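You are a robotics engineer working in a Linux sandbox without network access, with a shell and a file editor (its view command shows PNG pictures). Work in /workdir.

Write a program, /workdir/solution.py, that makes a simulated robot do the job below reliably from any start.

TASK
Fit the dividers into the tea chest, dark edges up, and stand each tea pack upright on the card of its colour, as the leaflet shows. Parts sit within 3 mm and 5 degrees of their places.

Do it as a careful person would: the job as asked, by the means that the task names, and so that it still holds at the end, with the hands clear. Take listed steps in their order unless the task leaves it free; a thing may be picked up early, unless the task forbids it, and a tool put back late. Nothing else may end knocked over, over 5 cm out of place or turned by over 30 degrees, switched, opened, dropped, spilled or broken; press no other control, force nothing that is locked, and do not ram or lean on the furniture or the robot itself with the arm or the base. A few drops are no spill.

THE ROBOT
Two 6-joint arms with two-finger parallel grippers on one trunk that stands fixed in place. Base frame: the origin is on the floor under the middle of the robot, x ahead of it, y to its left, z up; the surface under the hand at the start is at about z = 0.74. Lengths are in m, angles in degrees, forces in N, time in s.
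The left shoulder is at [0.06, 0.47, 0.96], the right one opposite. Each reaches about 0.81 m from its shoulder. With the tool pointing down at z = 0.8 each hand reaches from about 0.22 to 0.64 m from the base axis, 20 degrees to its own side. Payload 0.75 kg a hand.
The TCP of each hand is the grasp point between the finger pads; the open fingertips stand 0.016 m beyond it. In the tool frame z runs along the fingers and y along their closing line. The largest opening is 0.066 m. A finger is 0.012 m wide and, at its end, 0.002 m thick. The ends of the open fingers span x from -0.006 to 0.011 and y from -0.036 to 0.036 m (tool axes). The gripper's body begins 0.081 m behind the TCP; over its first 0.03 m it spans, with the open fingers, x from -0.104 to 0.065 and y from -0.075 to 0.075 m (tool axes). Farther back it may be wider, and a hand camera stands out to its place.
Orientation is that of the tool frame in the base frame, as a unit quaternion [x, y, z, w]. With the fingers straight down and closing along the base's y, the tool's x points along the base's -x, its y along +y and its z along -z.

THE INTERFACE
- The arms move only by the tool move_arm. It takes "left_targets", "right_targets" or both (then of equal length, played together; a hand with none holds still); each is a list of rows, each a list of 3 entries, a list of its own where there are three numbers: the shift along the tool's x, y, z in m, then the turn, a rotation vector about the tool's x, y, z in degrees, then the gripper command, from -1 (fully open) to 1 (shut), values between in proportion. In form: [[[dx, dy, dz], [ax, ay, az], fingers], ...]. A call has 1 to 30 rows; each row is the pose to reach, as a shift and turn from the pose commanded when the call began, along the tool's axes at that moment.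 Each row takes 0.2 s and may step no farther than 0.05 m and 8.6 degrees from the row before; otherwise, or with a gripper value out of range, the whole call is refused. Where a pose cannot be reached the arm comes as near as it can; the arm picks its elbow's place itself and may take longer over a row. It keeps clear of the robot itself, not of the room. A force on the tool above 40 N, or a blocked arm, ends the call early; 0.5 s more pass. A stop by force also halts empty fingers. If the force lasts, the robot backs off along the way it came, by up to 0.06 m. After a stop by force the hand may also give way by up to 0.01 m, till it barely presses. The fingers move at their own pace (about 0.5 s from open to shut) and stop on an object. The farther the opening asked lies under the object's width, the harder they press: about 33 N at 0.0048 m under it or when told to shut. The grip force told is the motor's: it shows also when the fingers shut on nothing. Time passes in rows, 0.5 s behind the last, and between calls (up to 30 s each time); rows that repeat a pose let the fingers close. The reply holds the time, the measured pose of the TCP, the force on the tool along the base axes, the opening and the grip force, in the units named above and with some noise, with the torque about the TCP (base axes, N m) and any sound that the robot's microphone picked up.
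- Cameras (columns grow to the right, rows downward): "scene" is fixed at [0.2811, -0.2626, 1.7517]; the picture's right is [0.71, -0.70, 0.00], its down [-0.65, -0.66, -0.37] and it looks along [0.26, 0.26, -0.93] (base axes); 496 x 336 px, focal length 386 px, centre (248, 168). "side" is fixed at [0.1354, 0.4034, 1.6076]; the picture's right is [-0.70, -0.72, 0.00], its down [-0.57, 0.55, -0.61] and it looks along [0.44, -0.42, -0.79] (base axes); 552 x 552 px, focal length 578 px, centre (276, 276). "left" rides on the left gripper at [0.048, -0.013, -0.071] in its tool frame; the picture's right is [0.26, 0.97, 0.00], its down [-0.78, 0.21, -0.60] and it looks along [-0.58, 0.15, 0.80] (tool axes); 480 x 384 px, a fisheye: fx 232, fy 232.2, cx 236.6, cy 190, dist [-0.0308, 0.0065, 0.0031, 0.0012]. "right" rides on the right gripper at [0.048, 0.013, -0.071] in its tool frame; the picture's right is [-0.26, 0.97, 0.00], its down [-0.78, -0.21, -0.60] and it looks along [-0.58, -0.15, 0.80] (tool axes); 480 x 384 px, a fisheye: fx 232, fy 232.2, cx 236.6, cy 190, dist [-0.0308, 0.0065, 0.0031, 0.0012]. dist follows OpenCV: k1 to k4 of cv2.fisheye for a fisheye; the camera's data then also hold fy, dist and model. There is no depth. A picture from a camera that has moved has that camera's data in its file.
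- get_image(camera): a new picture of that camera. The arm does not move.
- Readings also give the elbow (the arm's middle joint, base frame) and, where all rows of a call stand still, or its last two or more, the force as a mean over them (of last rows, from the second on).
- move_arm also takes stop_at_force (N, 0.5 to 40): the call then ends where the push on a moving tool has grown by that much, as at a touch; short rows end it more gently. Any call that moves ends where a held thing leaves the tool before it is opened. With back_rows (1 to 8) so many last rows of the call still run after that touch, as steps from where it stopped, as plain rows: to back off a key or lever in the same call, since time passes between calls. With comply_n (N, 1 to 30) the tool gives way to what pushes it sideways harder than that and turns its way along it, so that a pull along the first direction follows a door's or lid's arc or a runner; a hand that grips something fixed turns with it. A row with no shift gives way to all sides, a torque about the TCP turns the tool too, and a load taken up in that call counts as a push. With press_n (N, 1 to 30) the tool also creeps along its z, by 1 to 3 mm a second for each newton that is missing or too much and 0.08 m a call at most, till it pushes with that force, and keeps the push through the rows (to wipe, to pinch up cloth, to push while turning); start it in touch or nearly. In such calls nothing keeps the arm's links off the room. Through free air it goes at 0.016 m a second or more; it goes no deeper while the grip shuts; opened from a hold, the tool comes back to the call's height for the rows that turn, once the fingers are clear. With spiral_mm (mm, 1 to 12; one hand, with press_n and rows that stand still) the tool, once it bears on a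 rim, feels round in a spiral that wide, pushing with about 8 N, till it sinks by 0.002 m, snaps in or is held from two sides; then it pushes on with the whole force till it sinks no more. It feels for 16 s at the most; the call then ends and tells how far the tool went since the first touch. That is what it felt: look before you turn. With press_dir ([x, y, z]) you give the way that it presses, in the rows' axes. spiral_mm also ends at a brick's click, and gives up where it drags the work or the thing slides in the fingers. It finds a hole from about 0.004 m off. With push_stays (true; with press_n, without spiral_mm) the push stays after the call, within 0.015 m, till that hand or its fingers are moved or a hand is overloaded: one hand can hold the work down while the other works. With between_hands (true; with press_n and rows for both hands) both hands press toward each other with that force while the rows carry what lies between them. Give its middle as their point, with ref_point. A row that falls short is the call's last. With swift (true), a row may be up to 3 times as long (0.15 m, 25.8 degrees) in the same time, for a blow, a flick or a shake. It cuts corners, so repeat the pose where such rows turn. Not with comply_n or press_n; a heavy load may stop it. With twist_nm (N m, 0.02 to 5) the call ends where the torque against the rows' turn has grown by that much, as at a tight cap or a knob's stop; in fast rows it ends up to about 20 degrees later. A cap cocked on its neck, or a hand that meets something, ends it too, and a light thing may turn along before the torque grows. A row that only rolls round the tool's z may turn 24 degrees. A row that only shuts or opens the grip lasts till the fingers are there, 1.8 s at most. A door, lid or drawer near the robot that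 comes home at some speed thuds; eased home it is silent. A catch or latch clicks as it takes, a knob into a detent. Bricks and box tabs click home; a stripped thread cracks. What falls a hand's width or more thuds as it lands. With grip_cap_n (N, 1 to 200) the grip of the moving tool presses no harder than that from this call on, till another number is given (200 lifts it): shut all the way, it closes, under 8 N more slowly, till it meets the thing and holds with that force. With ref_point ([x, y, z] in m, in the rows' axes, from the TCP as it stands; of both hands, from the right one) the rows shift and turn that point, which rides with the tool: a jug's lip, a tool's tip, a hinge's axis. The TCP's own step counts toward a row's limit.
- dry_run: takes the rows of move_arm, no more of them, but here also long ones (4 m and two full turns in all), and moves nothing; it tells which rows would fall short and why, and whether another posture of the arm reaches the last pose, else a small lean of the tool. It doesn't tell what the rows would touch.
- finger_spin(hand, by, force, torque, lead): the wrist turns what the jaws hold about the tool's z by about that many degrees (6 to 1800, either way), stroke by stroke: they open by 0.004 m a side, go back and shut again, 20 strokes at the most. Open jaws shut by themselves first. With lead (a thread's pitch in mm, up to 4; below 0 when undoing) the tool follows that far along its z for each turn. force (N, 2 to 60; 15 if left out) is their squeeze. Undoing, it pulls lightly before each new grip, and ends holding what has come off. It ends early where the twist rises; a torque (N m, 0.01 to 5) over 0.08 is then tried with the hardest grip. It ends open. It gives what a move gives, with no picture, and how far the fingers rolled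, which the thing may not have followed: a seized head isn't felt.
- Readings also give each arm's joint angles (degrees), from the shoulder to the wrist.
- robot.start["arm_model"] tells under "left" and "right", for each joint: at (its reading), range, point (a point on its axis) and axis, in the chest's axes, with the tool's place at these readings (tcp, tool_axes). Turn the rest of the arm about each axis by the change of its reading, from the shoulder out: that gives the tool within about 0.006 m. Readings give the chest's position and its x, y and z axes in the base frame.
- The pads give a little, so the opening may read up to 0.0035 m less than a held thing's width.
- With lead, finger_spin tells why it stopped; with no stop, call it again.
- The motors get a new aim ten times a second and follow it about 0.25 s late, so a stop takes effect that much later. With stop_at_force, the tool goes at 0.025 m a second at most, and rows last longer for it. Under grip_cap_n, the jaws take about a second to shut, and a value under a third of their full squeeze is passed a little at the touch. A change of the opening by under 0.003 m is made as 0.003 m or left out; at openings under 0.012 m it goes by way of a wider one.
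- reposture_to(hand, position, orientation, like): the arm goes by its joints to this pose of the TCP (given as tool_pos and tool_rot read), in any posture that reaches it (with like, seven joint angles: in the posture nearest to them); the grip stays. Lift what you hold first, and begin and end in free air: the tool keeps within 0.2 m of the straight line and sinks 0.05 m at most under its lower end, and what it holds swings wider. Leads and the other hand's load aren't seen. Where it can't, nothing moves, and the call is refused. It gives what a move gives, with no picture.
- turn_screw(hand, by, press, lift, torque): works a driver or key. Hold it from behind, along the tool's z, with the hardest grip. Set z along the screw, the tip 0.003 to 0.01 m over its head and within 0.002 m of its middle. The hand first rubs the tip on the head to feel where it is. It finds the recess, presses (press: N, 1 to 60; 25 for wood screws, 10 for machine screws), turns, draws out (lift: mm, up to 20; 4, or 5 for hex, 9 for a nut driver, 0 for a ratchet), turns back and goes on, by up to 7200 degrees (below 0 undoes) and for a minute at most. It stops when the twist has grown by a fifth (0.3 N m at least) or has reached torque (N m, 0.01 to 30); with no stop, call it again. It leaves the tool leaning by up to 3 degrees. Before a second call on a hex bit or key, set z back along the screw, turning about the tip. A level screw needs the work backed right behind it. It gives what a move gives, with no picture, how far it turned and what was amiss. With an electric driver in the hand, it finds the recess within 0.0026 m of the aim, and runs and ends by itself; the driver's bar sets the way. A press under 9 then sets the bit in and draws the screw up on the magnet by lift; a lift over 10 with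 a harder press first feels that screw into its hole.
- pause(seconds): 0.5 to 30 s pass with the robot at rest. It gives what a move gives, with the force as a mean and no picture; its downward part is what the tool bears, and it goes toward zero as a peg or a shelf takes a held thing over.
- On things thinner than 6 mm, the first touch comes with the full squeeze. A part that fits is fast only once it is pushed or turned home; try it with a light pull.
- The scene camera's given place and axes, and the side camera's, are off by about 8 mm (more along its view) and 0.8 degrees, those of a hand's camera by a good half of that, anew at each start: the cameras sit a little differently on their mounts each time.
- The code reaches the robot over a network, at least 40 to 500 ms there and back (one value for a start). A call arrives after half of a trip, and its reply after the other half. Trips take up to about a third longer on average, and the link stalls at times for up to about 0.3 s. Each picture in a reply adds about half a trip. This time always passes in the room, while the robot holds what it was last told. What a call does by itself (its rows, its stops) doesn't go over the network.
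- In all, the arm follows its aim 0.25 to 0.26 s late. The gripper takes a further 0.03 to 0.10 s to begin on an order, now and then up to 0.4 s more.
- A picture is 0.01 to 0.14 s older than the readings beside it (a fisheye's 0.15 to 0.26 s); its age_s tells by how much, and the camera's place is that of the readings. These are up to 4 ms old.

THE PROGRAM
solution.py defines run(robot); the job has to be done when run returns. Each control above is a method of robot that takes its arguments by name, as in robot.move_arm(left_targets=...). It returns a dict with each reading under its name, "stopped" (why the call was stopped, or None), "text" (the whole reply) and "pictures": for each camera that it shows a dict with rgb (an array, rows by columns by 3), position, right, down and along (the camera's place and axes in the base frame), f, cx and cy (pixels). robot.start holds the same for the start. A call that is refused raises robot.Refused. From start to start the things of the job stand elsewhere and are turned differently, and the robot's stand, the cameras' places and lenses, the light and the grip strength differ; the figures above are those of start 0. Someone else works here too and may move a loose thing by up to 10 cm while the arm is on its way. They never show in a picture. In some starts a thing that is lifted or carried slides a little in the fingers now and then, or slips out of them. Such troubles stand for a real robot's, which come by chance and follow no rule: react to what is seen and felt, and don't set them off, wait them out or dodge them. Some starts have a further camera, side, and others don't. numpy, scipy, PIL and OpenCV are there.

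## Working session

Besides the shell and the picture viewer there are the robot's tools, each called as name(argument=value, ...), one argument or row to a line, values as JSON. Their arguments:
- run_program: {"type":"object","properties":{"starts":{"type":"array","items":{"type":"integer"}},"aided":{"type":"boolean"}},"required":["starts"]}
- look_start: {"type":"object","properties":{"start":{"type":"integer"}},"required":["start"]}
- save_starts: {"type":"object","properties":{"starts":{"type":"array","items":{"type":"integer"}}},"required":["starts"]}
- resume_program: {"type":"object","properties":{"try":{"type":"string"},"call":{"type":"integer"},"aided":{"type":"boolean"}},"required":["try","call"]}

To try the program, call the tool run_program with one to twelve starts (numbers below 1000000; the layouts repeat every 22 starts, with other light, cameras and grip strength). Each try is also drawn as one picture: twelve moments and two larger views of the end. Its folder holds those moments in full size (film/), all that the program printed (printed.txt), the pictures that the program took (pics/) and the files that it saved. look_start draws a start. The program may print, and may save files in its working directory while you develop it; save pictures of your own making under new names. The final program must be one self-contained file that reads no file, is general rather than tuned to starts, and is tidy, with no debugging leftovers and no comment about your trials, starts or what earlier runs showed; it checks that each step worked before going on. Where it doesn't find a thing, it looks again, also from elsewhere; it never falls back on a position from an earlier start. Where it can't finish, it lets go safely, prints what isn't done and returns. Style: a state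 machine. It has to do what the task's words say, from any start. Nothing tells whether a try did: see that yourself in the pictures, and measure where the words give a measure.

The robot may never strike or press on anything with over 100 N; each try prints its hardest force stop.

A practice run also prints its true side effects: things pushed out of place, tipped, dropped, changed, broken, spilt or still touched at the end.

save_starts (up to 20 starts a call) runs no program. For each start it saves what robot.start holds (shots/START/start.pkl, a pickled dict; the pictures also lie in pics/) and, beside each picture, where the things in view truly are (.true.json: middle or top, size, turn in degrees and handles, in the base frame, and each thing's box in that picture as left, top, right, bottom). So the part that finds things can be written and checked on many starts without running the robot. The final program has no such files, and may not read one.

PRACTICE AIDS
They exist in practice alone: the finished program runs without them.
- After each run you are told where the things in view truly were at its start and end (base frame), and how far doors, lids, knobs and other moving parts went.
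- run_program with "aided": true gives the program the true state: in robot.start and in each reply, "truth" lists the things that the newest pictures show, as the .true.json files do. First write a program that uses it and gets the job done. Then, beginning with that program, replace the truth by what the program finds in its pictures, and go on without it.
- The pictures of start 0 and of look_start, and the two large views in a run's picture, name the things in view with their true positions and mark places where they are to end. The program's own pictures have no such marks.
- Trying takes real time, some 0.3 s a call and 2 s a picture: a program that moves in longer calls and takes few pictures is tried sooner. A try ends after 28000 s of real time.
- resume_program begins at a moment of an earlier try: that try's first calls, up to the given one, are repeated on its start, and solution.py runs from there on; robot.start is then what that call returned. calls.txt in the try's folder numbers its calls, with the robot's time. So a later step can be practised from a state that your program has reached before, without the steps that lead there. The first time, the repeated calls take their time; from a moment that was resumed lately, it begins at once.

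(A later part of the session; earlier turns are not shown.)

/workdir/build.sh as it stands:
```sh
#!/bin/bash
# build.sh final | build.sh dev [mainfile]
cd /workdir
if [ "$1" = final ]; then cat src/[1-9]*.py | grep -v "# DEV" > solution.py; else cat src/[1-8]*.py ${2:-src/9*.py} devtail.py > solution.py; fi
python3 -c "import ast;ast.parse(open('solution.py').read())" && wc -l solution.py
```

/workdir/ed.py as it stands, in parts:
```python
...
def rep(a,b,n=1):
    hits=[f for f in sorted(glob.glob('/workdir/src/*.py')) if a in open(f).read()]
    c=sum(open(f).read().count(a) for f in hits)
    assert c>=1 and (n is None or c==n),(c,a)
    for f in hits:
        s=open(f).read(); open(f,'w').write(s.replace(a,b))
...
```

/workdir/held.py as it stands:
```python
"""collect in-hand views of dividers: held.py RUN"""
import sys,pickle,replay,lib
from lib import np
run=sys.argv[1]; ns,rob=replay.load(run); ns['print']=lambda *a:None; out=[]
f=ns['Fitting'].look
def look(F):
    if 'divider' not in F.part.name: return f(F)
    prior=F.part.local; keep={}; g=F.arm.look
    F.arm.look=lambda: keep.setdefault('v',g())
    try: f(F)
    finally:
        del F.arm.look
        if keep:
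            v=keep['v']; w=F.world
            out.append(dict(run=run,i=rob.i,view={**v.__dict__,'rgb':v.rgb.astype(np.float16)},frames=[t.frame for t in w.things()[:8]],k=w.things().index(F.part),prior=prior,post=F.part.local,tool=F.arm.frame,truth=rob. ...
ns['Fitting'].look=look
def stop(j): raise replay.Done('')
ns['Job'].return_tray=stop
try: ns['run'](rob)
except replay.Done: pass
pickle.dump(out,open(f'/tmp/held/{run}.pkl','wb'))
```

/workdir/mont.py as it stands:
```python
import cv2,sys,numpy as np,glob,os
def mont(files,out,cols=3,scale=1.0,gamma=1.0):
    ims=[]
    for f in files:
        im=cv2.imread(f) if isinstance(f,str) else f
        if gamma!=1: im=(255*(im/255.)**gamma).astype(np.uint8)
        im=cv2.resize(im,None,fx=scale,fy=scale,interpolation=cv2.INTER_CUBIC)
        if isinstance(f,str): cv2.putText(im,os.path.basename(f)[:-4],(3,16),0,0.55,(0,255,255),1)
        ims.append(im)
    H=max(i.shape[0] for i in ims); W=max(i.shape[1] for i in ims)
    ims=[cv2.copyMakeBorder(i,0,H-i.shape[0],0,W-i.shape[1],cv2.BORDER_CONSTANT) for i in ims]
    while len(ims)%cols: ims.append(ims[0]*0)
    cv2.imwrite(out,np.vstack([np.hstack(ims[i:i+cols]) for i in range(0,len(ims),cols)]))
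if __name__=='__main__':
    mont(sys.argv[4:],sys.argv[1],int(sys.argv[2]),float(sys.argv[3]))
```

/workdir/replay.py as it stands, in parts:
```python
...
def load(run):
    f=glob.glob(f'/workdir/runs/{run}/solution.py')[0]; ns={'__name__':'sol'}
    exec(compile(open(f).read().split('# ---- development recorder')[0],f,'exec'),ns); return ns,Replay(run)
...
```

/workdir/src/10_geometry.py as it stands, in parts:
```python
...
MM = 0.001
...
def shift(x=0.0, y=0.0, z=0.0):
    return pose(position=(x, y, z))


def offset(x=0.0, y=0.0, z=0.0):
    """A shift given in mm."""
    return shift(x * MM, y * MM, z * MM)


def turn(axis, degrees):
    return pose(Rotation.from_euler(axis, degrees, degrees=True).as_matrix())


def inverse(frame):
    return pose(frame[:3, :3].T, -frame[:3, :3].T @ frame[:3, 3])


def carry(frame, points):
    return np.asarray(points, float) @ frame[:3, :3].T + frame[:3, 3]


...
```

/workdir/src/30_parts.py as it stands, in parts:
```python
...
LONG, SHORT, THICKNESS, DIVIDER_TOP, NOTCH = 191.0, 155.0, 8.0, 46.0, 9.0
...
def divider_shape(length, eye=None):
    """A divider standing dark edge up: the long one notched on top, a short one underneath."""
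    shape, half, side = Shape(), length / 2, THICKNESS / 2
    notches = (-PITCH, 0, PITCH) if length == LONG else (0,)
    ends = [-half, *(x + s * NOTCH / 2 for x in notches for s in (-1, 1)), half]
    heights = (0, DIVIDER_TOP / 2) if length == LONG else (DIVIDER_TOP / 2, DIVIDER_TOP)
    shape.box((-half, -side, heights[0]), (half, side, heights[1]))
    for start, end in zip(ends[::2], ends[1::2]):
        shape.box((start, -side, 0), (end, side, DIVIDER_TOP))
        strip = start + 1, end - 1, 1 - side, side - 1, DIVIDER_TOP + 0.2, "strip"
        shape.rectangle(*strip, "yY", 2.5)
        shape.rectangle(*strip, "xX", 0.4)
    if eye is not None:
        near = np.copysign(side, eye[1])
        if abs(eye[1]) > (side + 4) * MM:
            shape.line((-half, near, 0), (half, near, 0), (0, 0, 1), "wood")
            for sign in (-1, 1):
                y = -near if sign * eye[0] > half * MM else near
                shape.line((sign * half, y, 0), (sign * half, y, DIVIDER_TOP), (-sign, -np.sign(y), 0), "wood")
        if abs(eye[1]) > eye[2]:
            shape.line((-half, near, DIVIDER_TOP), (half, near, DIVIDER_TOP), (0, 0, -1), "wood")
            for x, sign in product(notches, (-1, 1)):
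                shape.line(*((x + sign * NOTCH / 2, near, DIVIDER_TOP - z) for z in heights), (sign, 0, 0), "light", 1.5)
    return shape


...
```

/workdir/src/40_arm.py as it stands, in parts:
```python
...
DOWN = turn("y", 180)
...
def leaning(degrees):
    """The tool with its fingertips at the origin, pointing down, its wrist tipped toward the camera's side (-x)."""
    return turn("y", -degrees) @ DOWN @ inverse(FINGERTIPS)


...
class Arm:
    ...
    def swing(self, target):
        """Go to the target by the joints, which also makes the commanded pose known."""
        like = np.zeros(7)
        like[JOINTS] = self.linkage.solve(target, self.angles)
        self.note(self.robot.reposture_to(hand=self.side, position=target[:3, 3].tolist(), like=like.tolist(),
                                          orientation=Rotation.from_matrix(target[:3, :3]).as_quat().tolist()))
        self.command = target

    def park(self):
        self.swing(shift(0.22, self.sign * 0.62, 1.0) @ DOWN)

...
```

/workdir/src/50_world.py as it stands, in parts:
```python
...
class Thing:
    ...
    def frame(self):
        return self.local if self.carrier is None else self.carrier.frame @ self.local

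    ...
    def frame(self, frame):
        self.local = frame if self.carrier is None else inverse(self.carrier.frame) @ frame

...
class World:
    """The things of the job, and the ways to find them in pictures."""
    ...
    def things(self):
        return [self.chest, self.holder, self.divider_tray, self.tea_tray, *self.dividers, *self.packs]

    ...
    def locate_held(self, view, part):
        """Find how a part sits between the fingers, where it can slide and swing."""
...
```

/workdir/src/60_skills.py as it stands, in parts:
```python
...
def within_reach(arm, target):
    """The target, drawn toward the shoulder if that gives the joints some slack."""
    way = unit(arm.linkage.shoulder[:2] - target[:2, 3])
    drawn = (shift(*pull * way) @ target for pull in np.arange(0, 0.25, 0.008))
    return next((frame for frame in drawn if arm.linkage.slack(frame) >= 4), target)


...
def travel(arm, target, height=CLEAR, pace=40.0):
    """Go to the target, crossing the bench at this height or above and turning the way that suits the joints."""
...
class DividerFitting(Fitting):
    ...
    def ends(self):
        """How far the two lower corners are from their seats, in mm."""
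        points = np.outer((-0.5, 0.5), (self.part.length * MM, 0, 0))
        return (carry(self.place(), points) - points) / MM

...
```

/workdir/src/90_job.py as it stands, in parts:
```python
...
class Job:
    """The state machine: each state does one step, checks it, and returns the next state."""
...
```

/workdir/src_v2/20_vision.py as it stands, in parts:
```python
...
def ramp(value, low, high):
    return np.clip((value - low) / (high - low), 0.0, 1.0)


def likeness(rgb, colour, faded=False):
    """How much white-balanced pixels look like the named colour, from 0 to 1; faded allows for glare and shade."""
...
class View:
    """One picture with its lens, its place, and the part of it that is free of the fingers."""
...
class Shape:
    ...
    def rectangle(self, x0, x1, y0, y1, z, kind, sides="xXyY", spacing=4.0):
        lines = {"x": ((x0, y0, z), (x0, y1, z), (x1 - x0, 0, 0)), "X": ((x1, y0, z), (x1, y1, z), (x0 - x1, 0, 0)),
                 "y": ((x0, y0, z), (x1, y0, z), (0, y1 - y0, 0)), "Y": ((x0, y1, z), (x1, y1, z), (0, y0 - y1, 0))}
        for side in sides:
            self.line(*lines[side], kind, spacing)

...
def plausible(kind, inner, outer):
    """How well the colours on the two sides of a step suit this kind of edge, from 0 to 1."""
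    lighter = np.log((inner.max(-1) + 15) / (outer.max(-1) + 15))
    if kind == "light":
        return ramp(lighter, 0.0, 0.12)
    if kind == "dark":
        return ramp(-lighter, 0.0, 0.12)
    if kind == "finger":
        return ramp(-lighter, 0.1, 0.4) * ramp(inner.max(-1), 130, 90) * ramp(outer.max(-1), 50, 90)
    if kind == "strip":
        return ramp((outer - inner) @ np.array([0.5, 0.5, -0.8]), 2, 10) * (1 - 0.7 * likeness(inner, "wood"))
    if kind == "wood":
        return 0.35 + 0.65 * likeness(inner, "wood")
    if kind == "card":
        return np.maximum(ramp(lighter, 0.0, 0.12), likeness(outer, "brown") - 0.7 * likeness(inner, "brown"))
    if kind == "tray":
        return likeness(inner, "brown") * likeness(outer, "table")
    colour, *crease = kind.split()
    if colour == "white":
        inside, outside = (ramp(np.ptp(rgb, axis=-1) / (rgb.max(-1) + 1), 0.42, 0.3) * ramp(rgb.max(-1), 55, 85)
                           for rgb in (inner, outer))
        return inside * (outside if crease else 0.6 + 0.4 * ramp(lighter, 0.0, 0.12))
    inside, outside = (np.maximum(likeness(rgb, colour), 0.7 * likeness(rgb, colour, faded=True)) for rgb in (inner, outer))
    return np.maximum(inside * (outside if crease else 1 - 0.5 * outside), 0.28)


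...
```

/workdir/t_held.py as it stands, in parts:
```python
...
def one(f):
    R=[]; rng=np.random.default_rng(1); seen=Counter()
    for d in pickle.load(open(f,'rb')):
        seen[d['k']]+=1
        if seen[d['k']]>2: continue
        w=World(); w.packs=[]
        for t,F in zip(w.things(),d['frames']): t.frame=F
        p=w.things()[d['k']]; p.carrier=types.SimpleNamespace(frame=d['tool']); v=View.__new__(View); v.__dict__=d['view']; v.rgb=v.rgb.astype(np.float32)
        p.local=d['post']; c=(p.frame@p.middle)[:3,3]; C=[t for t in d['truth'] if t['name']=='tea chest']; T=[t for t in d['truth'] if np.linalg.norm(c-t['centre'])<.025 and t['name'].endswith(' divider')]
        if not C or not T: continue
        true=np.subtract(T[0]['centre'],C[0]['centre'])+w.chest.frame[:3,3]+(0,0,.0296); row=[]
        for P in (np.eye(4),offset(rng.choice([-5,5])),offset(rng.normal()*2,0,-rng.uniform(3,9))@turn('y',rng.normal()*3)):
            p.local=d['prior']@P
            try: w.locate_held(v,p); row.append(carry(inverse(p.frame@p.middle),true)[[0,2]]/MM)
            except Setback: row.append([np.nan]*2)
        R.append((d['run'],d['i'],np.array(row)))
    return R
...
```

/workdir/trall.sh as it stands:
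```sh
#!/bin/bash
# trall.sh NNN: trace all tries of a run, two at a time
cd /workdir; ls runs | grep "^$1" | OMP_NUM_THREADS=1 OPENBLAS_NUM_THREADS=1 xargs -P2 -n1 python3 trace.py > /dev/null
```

View /workdir/v/m.png

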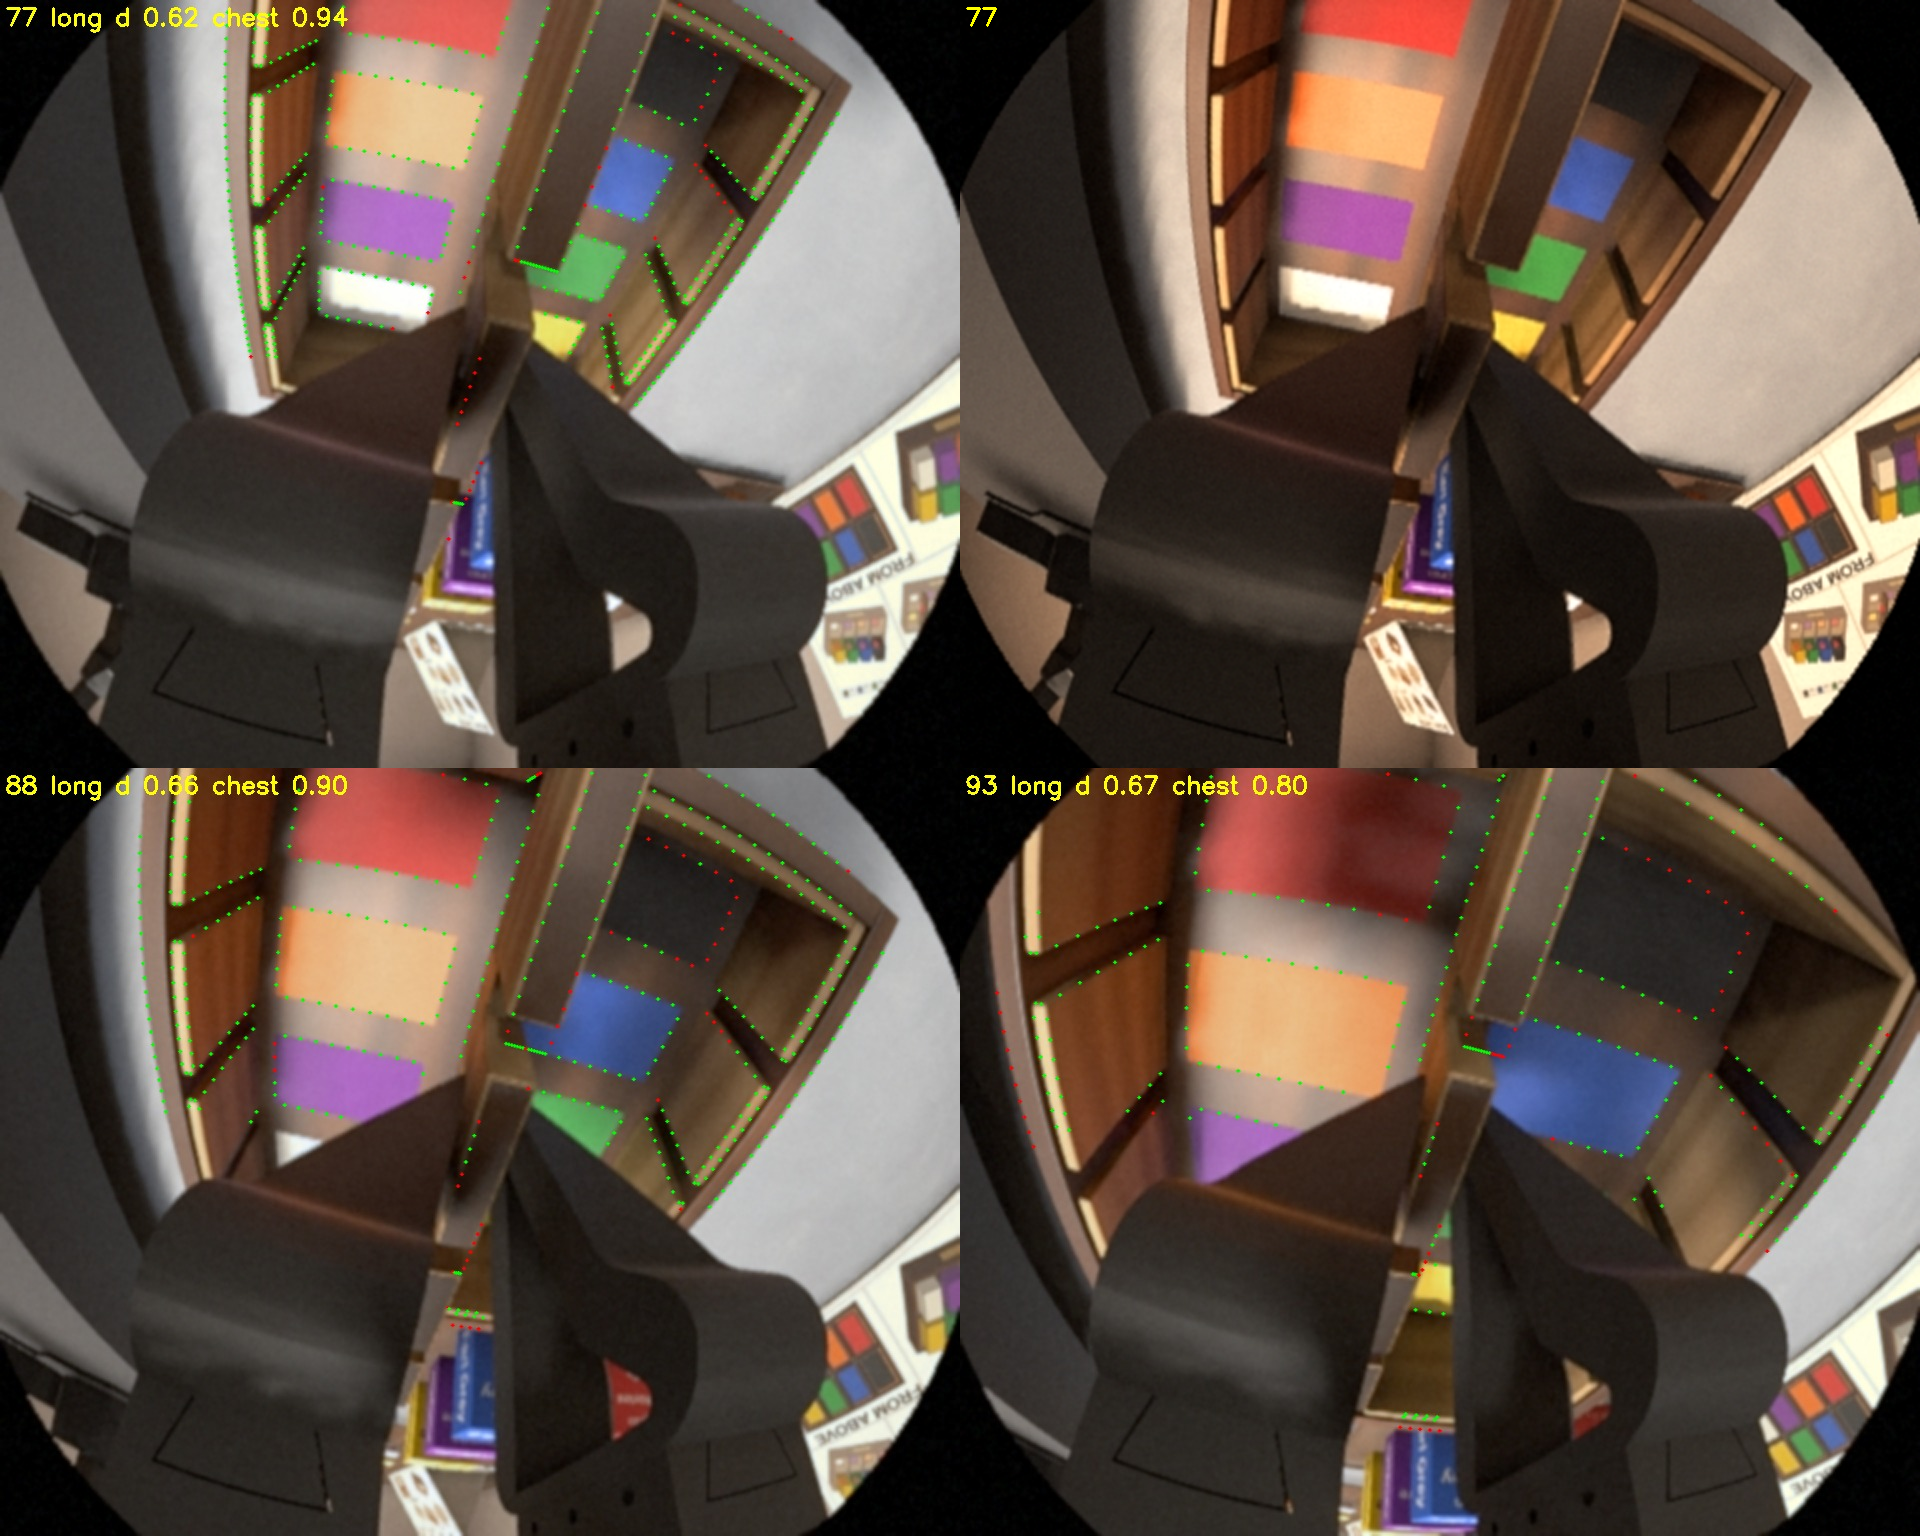

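```bash
cd /workdir && cat > /tmp/z.py <<'E'
import pickle,cv2,numpy as np
from mont import mont
ims=[]
for run,idx in (('025_start34',(77,88,93)),('025_start35',None),('025_start36',None),('025_start37',None)):
    L=pickle.load(open(f'/workdir/runs/{run}/log.pkl','rb'))
    if idx is None:
        idx=[]
        w=66
        for i,l in enumerate(L):
            r=l[2]
            if 'left_width' in r: w=r['left_width']*1000
            if l[0]=='get_image' and 6<w<8 and 'left' in r['pictures']: idx.append(i)
        idx=[idx[0],idx[2],idx[6]]
    for i in idx:
        im=cv2.imdecode(L[i][2]['pictures']['left']['rgb'],1)[:,:,::-1]
        ims.append(cv2.resize(im[60:260,180:340],None,fx=2.5,fy=2.5,interpolation=cv2.INTER_CUBIC))
mont(ims,'/workdir/v/m.png',6,0.8)
E
PYTHONPATH=/workdir python3 /tmp/z.py; ls /tmp/held | wc -l; ls /tmp/held | head -30 | tr '\n' ' '
```

```text
16
021_start22.pkl 021_start23.pkl 021_start24.pkl 021_start25.pkl 021_start26.pkl 021_start27.pkl 021_start28.pkl 021_start29.pkl 021_start30.pkl 021_start31.pkl 021_start32.pkl 021_start33.pkl 023_start1.pkl 023_start13.pkl 023_start3.pkl 023_start8.pkl Traceback (most recent call last):
  File "/tmp/z.py", line 1, in <module>
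    import pickle,cv2,numpy as np
ModuleNotFoundError: No module named 'cv2'
```

View /workdir/v/m.png

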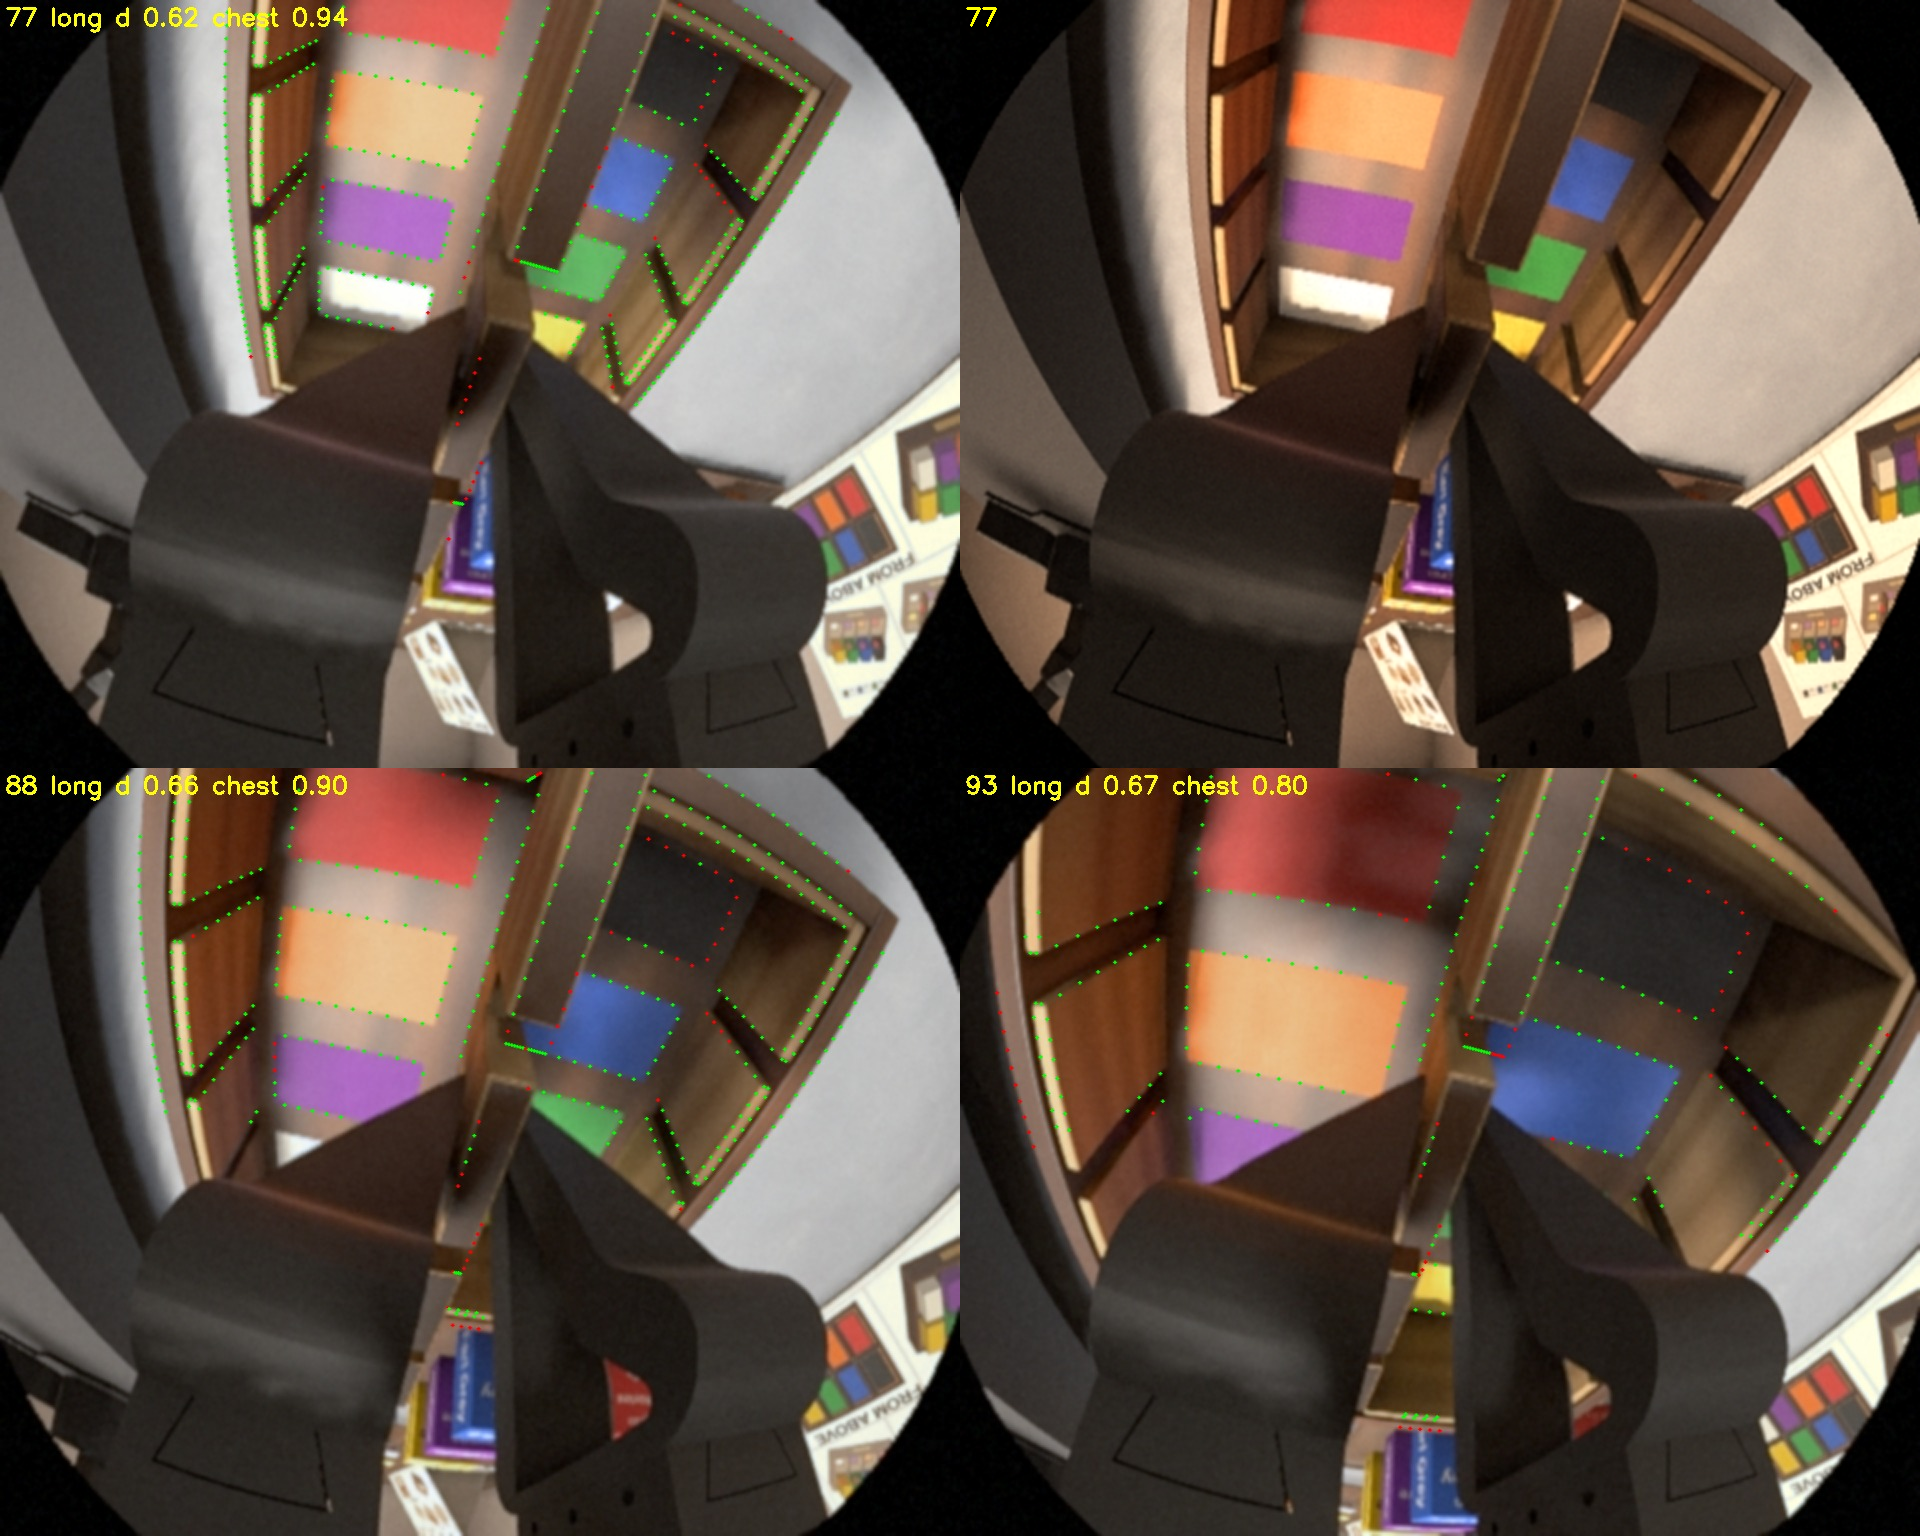

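```bash
cd /workdir && cp /tmp/z.py t_z.py && python3 t_z.py && echo ok
```

```text
ok
```

View /workdir/v/m.png

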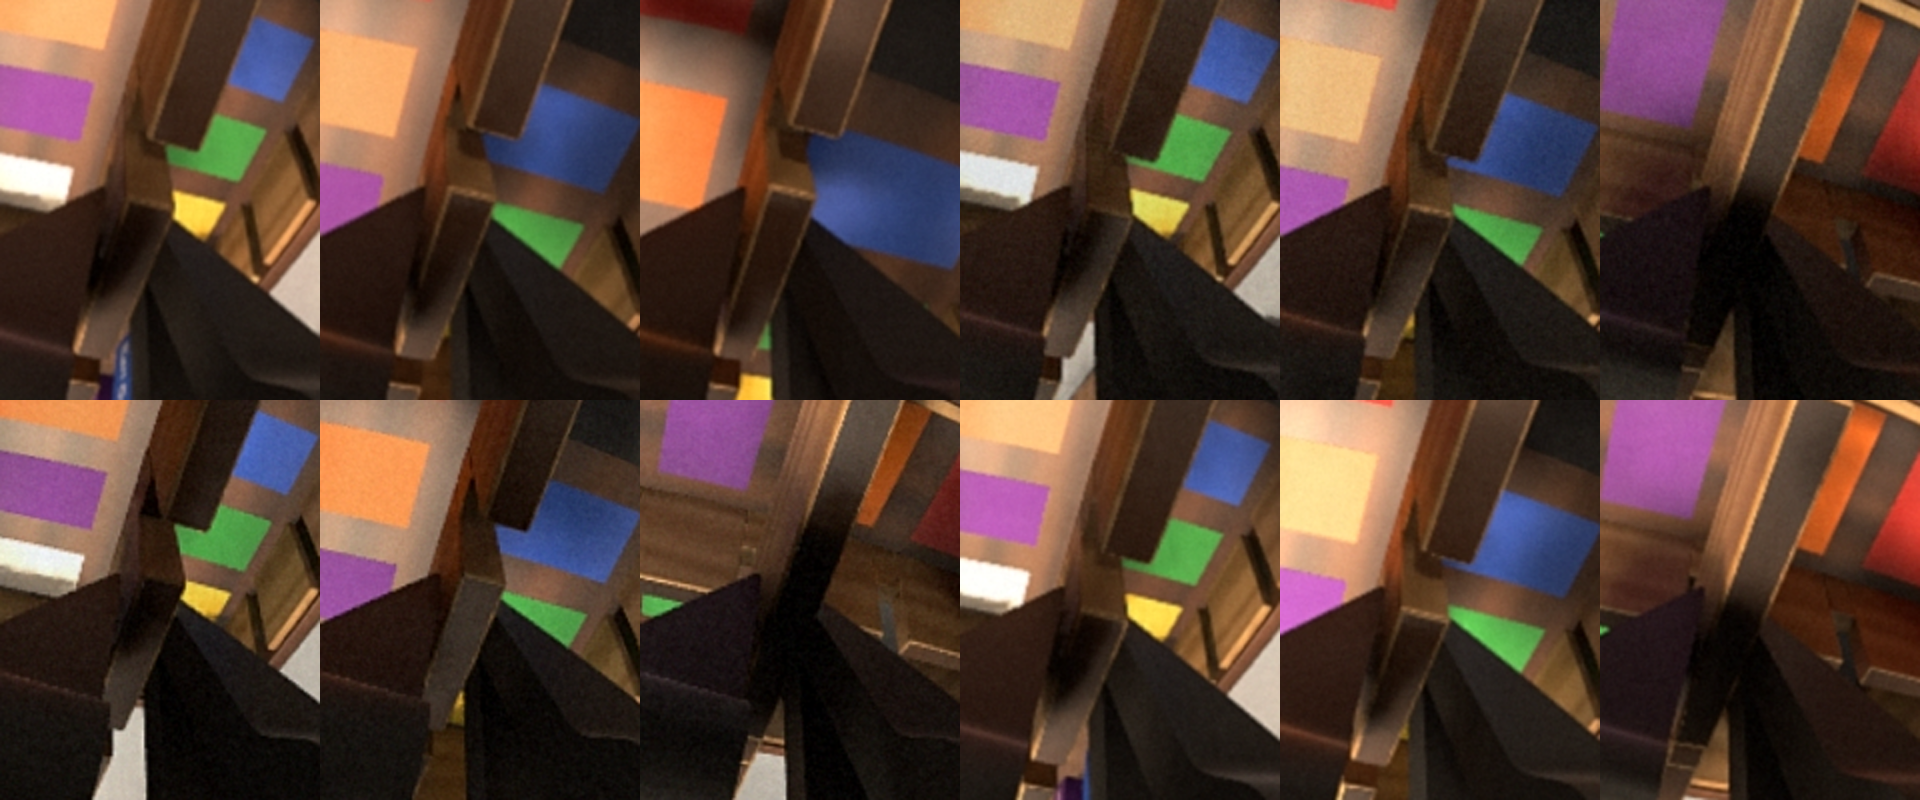

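```bash
cd /workdir && ls runs | grep ^025 | OMP_NUM_THREADS=1 OPENBLAS_NUM_THREADS=1 xargs -P2 -n1 python3 held.py; python3 - <<'E'
import pickle
d=pickle.load(open('/tmp/held/025_start34.pkl','rb'))
for e in d[:7]:
    print(e['i'],[t for t in e['truth'] if t['name']=='long divider'])
E
du -sh /tmp/held
```

```text
77 [{'name': 'long divider', 'centre': [0.337, -0.028, 0.856], 'size': [0.191, 0.008, 0.046], 'yaw': -90.0, 'tilt': 9, 'foot_top_z': [0.818, 0.894]}]
83 [{'name': 'long divider', 'centre': [0.338, -0.022, 0.827], 'size': [0.191, 0.008, 0.046], 'yaw': -89.0, 'tilt': 11, 'foot_top_z': [0.786, 0.867]}]
86 [{'name': 'long divider', 'centre': [0.338, -0.018, 0.827], 'size': [0.191, 0.008, 0.046], 'yaw': -89.0, 'tilt': 11, 'foot_top_z': [0.786, 0.868]}]
88 [{'name': 'long divider', 'centre': [0.34, -0.022, 0.813], 'size': [0.191, 0.008, 0.046], 'yaw': -88.0, 'tilt': 4, 'foot_top_z': [0.783, 0.843]}]
90 [{'name': 'long divider', 'centre': [0.338, -0.019, 0.809], 'size': [0.191, 0.008, 0.046], 'yaw': -89.0, 'tilt': 1, 'foot_top_z': [0.785, 0.833]}]
93 [{'name': 'long divider', 'centre': [0.339, -0.019, 0.774], 'size': [0.191, 0.008, 0.046], 'yaw': -89.0, 'tilt': 0, 'foot_top_z': [0.751, 0.797]}]
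96 [{'name': 'long divider', 'centre': [0.339, -0.019, 0.774], 'size': [0.191, 0.008, 0.046], 'yaw': -89.0, 'tilt': 0, 'foot_top_z': [0.751, 0.797]}]
592M	/tmp/held
```

```bash
cd /workdir && head -20 lib.py | cut -c1-200; cat > t_held2.py <<'E'
import os; os.environ['OMP_NUM_THREADS']=os.environ['OPENBLAS_NUM_THREADS']='1'
from lib import *
import glob,types
from multiprocessing import Pool
def one(f):
    R=[]; rng=np.random.default_rng(len(f)+sum(map(ord,f))); state={}; last={}
    for d in pickle.load(open(f,'rb')):
        w=World(); w.packs=[]
        for t,F in zip(w.things(),d['frames']): t.frame=F
        k=d['k']; p=w.things()[k]; p.carrier=types.SimpleNamespace(frame=d['tool']); v=View.__new__(View); v.__dict__=d['view']; v.rgb=v.rgb.astype(np.float32)
        fresh=k not in last or d['i']-last[k]>9; last[k]=d['i']
        if fresh: state[k]=[d['prior'],d['prior']@offset(rng.normal()*3,0,-rng.uniform(1,8)*-1)@turn('y',rng.normal()*3),0]
        state[k][2]+=1
        if state[k][2]>6: continue
        p.local=d['post']; c=(p.frame@p.middle)[:3,3]; C=[t for t in d['truth'] if t['name']=='tea chest']; T=[t for t in d['truth'] if np.linalg.norm(c-t['centre'])<.025 and t['name'].endswith(' divider') and abs(t['size'][0]-p.length*MM)<.003]
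        row=[]
        for j in (0,1):
            p.local=state[k][j]
            try: w.locate_held(v,p)
            except Setback: row.append([np.nan]*3); continue
            state[k][j]=p.local
            if C and T:
                true=np.subtract(T[0]['centre'],C[0]['centre'])+w.chest.frame[:3,3]+(0,0,.0296)
                span=np.diff(T[0]['foot_top_z'])[0]/MM; th=np.degrees(np.arcsin(min(1,span/np.hypot(p.length,46)))-np.arctan2(46,p.length))
                est=np.degrees(np.arcsin((inverse(w.chest.frame)@p.frame)[2,0]))
                row.append([*carry(inverse(p.frame@p.middle),true)[[0,2]]/MM,th-est])
        if C and T: R.append((d['run'],d['i'],np.array(row),k==4,state[k][2]))
    return R
R=sum(Pool(2).map(one,sorted(glob.glob('/tmp/held/02[15]*.pkl')),1),[])
for long in (1,0):
  E=np.array([r[2] for r in R if r[3]==long]); print('long' if long else 'short',len(E))
  for k,n in enumerate(('as run','slid  ')): print(' ',n,'median',np.nanmedian(E[:,k],0).round(1),'rms',np.sqrt(np.nanmean(E[:,k]**2,0)).round(2),'>3:',(abs(E[:,k])>3).sum(0),'>5:',(abs(E[:,k])>5).sum(0),'lost',np.isnan(E[:,k,0]).sum())
pickle.dump(R,open('/tmp/held2.pkl','wb'))
E
time python3 t_held2.py
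```

```text
# dev: load the sources into one namespace
import glob as _g, pickle, sys, time, json
for _f in sorted(_g.glob('/workdir/src/[1-8]*.py')): exec(compile(open(_f).read(),_f,'exec'))
from mont import mont
np.set_printoptions(suppress=True,linewidth=200,precision=2)
def fmt(T):
    x=to_vector(T); return f"{(x[:3]*1000).round(1)} {np.degrees(x[3:]).round(2)}"
def canvas(view,scale=2,gamma=0.8,mask=True):
    im=(255*(np.clip(view.rgb[:,:,::-1],0,255)/255.)**gamma).astype(np.uint8)
    im=cv2.resize(im,None,fx=scale,fy=scale,interpolation=cv2.INTER_CUBIC)
    if mask:
        cs,_=cv2.findContours(cv2.resize(view.free,None,fx=scale,fy=scale,interpolation=cv2.INTER_NEAREST),cv2.RETR_LIST,cv2.CHAIN_APPROX_NONE); cv2.drawContours(im,cs,-1,(255,128,0),1)
    return im
def drawfit(im,fit,scale=2):
    if not hasattr(fit,'steps'): return im
    s=fit.steps; o,t=s.nearest(1.2)
    for p,ok in zip(s.spots,t>0.2): cv2.circle(im,tuple(np.round(((p+.5)*scale-.5)*16).astype(int)),int(10*scale),(0,255,0) if ok else (0,0,255),-1,cv2.LINE_AA,4)
    return im
def drawbox(im,view,T,size,scale=2,col=(0,255,0)):
    x,y,z=np.array(size)*(.5,.5,1)*MM; c=np.array([(-x,-y,z),(x,-y,z),(x,y,z),(-x,y,z),(-x,-y,z)])
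long 99
  as run median [ 0.4 -0.9  0.3] rms [1.55 1.53 0.88] >3: [6 4 0] >5: [1 1 0] lost 0
  slid   median [ 0.5 -1.4  0.1] rms [1.74 3.62 1.51] >3: [ 9 25  9] >5: [ 1 16  0] lost 0
short 275
  as run median [ 0.  -0.6 -0.2] rms [0.65 1.31 0.83] >3: [ 0 17  0] >5: [0 0 0] lost 0
  slid   median [ 0.3 -0.7  0.1] rms [1.04 1.93 1.15] >3: [ 3 44  6] >5: [1 6 0] lost 0
real	2m41.247s
user	4m54.621s
sys	0m3.524s
```

```bash
cd /workdir && rm -rf src_v3 && cp -r src src_v3 && cat ed.py && python3 - <<'E'
from ed import rep
rep('src/20_vision.py','''    if kind == "strip":
        return ramp((outer - inner) @ np.array([0.5, 0.5, -0.8]), 2, 10) * (1 - 0.7 * likeness(inner, "wood"))
''','''    if kind in ("strip", "strip end"):
        outside = ramp((outer - inner) @ np.array([0.5, 0.5, -0.8]), 2, 10)
        if kind == "strip end":
            outside = np.maximum(outside, likeness(outer, "cool"))
        return outside * (1 - 0.7 * likeness(inner, "wood")) * (1 - likeness(inner, "cool"))
''')
rep('src/30_parts.py','''        strip = start + 1, end - 1, 1 - side, side - 1, DIVIDER_TOP + 0.2, "strip"
        shape.rectangle(*strip, "yY", 2.5)
        shape.rectangle(*strip, "xX", 0.4)
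''','''        strip = start + 1, end - 1, 1 - side, side - 1, DIVIDER_TOP + 0.2
        shape.rectangle(*strip, "strip", "yY", 2.5)
        shape.rectangle(*strip, "strip end", "xX", 0.4)
''')
E
time python3 t_held2.py
```

```text
import glob
def rep(a,b,n=1):
    hits=[f for f in sorted(glob.glob('/workdir/src/*.py')) if a in open(f).read()]
    c=sum(open(f).read().count(a) for f in hits)
    assert c>=1 and (n is None or c==n),(c,a)
    for f in hits:
        s=open(f).read(); open(f,'w').write(s.replace(a,b))
def between(a,b,new):
    """replace from the start of a up to (not including) b"""
    hits=[f for f in sorted(glob.glob('/workdir/src/*.py')) if a in open(f).read()]; assert len(hits)==1,(hits,a)
    s=open(hits[0]).read(); assert s.count(a)==1,a; i=s.index(a); j=len(s) if b is None else s.index(b,i+1); open(hits[0],'w').write(s[:i]+new+s[j:])
long 99
  as run median [ 0.4 -0.9  0.3] rms [1.55 1.53 0.88] >3: [6 4 0] >5: [1 1 0] lost 0
  slid   median [ 0.5 -1.4  0.1] rms [1.74 3.62 1.51] >3: [ 9 25  9] >5: [ 1 16  0] lost 0
short 275
  as run median [ 0.  -0.6 -0.2] rms [0.65 1.31 0.83] >3: [ 0 17  0] >5: [0 0 0] lost 0
  slid   median [ 0.3 -0.7  0.1] rms [1.04 1.93 1.15] >3: [ 3 44  6] >5: [1 6 0] lost 0Traceback (most recent call last):
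  File "<stdin>", line 2, in <module>
  File "/workdir/ed.py", line 5, in rep
    assert c>=1 and (n is None or c==n),(c,a)
           ^^^^^^^^^^^^^^^^^^^^^^^^^^^^
AssertionError: (0, 'src/20_vision.py')

real	2m48.464s
user	5m7.957s
sys	0m3.636s
```

```bash
cd /workdir && python3 - <<'E' && time python3 t_held2.py
from ed import rep
rep('''    if kind == "strip":
        return ramp((outer - inner) @ np.array([0.5, 0.5, -0.8]), 2, 10) * (1 - 0.7 * likeness(inner, "wood"))
''','''    if kind in ("strip", "strip end"):
        outside = ramp((outer - inner) @ np.array([0.5, 0.5, -0.8]), 2, 10)
        if kind == "strip end":
            outside = np.maximum(outside, likeness(outer, "cool"))
        return outside * (1 - 0.7 * likeness(inner, "wood")) * (1 - likeness(inner, "cool"))
''')
rep('''        strip = start + 1, end - 1, 1 - side, side - 1, DIVIDER_TOP + 0.2, "strip"
        shape.rectangle(*strip, "yY", 2.5)
        shape.rectangle(*strip, "xX", 0.4)
''','''        strip = start + 1, end - 1, 1 - side, side - 1, DIVIDER_TOP + 0.2
        shape.rectangle(*strip, "strip", "yY", 2.5)
        shape.rectangle(*strip, "strip end", "xX", 0.4)
''')
E
```

```text
long 99
  as run median [ 0.6 -0.8  0.3] rms [1.17 1.31 0.78] >3: [2 2 0] >5: [0 0 0] lost 0
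  slid   median [ 0.9 -1.2  0.1] rms [1.41 3.79 1.64] >3: [ 3 28 12] >5: [ 0 19  0] lost 0
short 275
  as run median [ 0.  -0.6 -0.2] rms [0.66 1.31 0.84] >3: [ 0 17  0] >5: [0 0 0] lost 0
  slid   median [ 0.3 -0.7 -0. ] rms [0.98 1.93 1.15] >3: [ 4 43  6] >5: [0 6 0] lost 0
real	2m54.094s
user	5m14.999s
sys	0m4.685s
```

```bash
cd /workdir && time ./trall.sh 025; grep -h SLID runs/025_start3[5-9]/trace.txt runs/025_start4*/trace.txt | sed 's/  */ /g' | head -40; python3 cmp.py $(ls runs | grep ^025 | grep -v start34) | cut -c1-150
```

```text
 127 SLID right divider [-1.5 0.7 -2.9] [0.12 3.71 0.11]
 197 SLID black pack [ 2. 0.2 -4. ] [ 0.22 -1.43 -0.03]
 222 SLID green pack [ -0.8 0.1 -19.6] [0.22 1.56 0.2 ]
 313 SLID yellow pack [4.1 0.2 1.3] [ 0.13 -0.92 -0.43]
 107 SLID middle divider [-1.5 0.2 -2.8] [-0.31 3.17 -0.02]
 311 SLID red pack [ 0.5 0.4 -5.4] [ 0.47 -0.41 0.31]
 373 SLID red pack [ 2.1 -0. -5.5] [-0.22 -1.48 -0.3 ]
 147 SLID left divider [-0.9 0.7 0.5] [-0.14 2.49 0.06]
 255 SLID yellow pack [ 0.6 1.6 -4.9] [ 0.32 -0.66 -0.51]
 301 SLID red pack [ 0.8 -3.5 -0.5] [-0.21 -0.18 -0.32]
025_start35 8 worst 1.5; 025_start36 8 worst 2.0; 025_start37 8 worst 1.0; 025_start38 8 worst 2.2; 025_start39 8 worst 1.7; 025_start40 8 worst 1.6; 
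real	5m38.934s
user	10m10.042s
sys	0m9.157s
```

```bash
cd /workdir && cat cmp.py; python3 cmp.py $(ls runs | grep ^025 | tail -5); for r in $(ls runs | grep ^025); do echo -n "$r adj=$(grep -c 'STATE adjust_part' runs/$r/trace.txt) $(tail -1 runs/$r/trace.txt | awk '{print $NF}'); "; done; grep -n "park" src/*.py
```

```text
"""cmp.py RUN...: true errors of the parts in the chest (from the truth in aided replies)"""
import sys,pickle,numpy as np,re
np.set_printoptions(suppress=True,precision=1,linewidth=200)
C=dict(zip('black blue green yellow red orange purple white'.split(),[(x,k*48) for x in(39,-39) for k in(1.5,.5,-.5,-1.5)]))
def errors(run):
    L=pickle.load(open(f'runs/{run}/log.pkl','rb')); E={}
    for n,kw,r in L:
        T=isinstance(r,dict) and r['pictures'] and r.get('truth')
        ch=T and [t for t in T if t['name']=='tea chest']
        if not ch: continue
        ch=ch[0]; ds=[t for t in T if 'divider' in t['name'] and abs(t['centre'][2]-.774)<1e-4]
        yaw=np.mean([ch['yaw']+90]+[(t['yaw']+45)%90-45 for t in ds]); a=np.radians(yaw); R=np.array([[np.cos(a),np.sin(a)],[-np.sin(a),np.cos(a)]])
        for t in T:
            c=t['name'].split()[0]
            if c in C and abs(t['centre'][2]-.792)<1e-4:
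                E.setdefault(c,{})[tuple(ch['centre'])]=R@(np.array(t['centre'])-ch['centre'])[:2]*1e3-C[c]
    return {c:np.mean(list(e.values()),0) for c,e in E.items()}
A=[]
for run in sys.argv[1:] if __name__=='__main__' else []:
    E=errors(run)
    V={m[0]:np.array(m[1].split(),float)[:2] for m in re.findall(r'CHECK (\w+) pack \S+ \[(.*?)\]',open(f'runs/{run}/trace.txt').read())}
    print(run,len(E),'worst %.1f'%max([np.linalg.norm(e) for e in E.values()]+[0]),end='; ')
    A+=[(*(V[c]-e),*e) for c,e in E.items() if c in V]
A=np.array(A)
if len(A): print('vision-truth, truth: mean',A.mean(0),'sd',A.std(0))
025_start41 8 worst 1.9; 025_start42 8 worst 1.7; 025_start43 8 worst 1.6; 025_start44 8 worst 2.0; 025_start45 8 worst 1.7; vision-truth, truth: mean [-0.1  0.3 -0.1 -0.1] sd [0.5 0.5 0.7 0.8]
025_start34 adj=0 place.; 025_start35 adj=1 t=793; 025_start36 adj=1 t=817; 025_start37 adj=0 t=693; 025_start38 adj=0 t=680; 025_start39 adj=0 t=651; 025_start40 adj=0 t=624; 025_start41 adj=1 t=640; 025_start42 adj=1 t=686; 025_start43 adj=1 t=847; 025_start44 adj=1 t=618; 025_start45 adj=0 t=731; src/40_arm.py:165:    def park(self):
src/60_skills.py:139:        free.park()
src/90_job.py:48:            self.arm.park()
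src/90_job.py:65:            self.left.park()
src/90_job.py:66:            self.right.park()
```

```bash
cd /workdir && python3 - <<'E'
from ed import rep
rep('''    def park(self):
        self.swing(shift(0.22, self.sign * 0.62, 1.0) @ DOWN)

''','')
rep('''def hover(world, arm, thing, hold, height):''','''def park(arm):
    """Take the hand out of the way to its own side, in two stages if the robot finds no way in one."""
    place = shift(0.22, arm.sign * 0.62, 1.0) @ DOWN
    try:
        arm.swing(place)
    except arm.robot.Refused:
        travel(arm, shift(0.12, -arm.sign * 0.15) @ place)
        arm.swing(place)


def hover(world, arm, thing, hold, height):''')
rep("free.park()","park(free)")
rep("self.arm.park()","park(self.arm)")
rep("self.left.park()","park(self.left)")
rep("self.right.park()","park(self.right)")
rep('''        """Push the divider home, stirring where it catches on another."""
        for radius in (0.0, 1.5, 2.5, 3.5):
''','''        """Push the divider home, stirring where it catches; the last millimetres are checked once it is let go."""
        for radius, leeway in (0.0, 2), (1.5, 5), (2.5, 8), (3.5, 11):
''')
rep("if self.ends()[:, 2].mean() < 2:","if self.ends()[:, 2].mean() < leeway:")
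E
cat > exp_park.py <<'E'


def run(robot):
    job = Job(robot)
    for arm in job.left, job.right:
        park(arm)
    for arm in job.left, job.right:
        for x, y, yaw, lean in (0.426, 0.011, 8, 15), (0.45, -0.02, -10, 15), (0.33, 0.0, 90, 15), (0.5, 0.0, 0, 35), (0.6, 0.3, 90, 15):
            travel(arm, within_reach(arm, shift(x, arm.sign * y, 0.93) @ turn("z", -arm.sign * yaw) @ leaning(lean)))
            place = shift(0.22, arm.sign * 0.62, 1.0) @ DOWN
            try:
                travel(arm, shift(0.12, -arm.sign * 0.15) @ place)
                arm.swing(place)
            except Exception as e:
                print(arm.side, x, y, e)
    print("end")
E
cat src/90_job.py exp_park.py > /tmp/e.py; ./build.sh dev /tmp/e.py
```

```text
1702 solution.py
```

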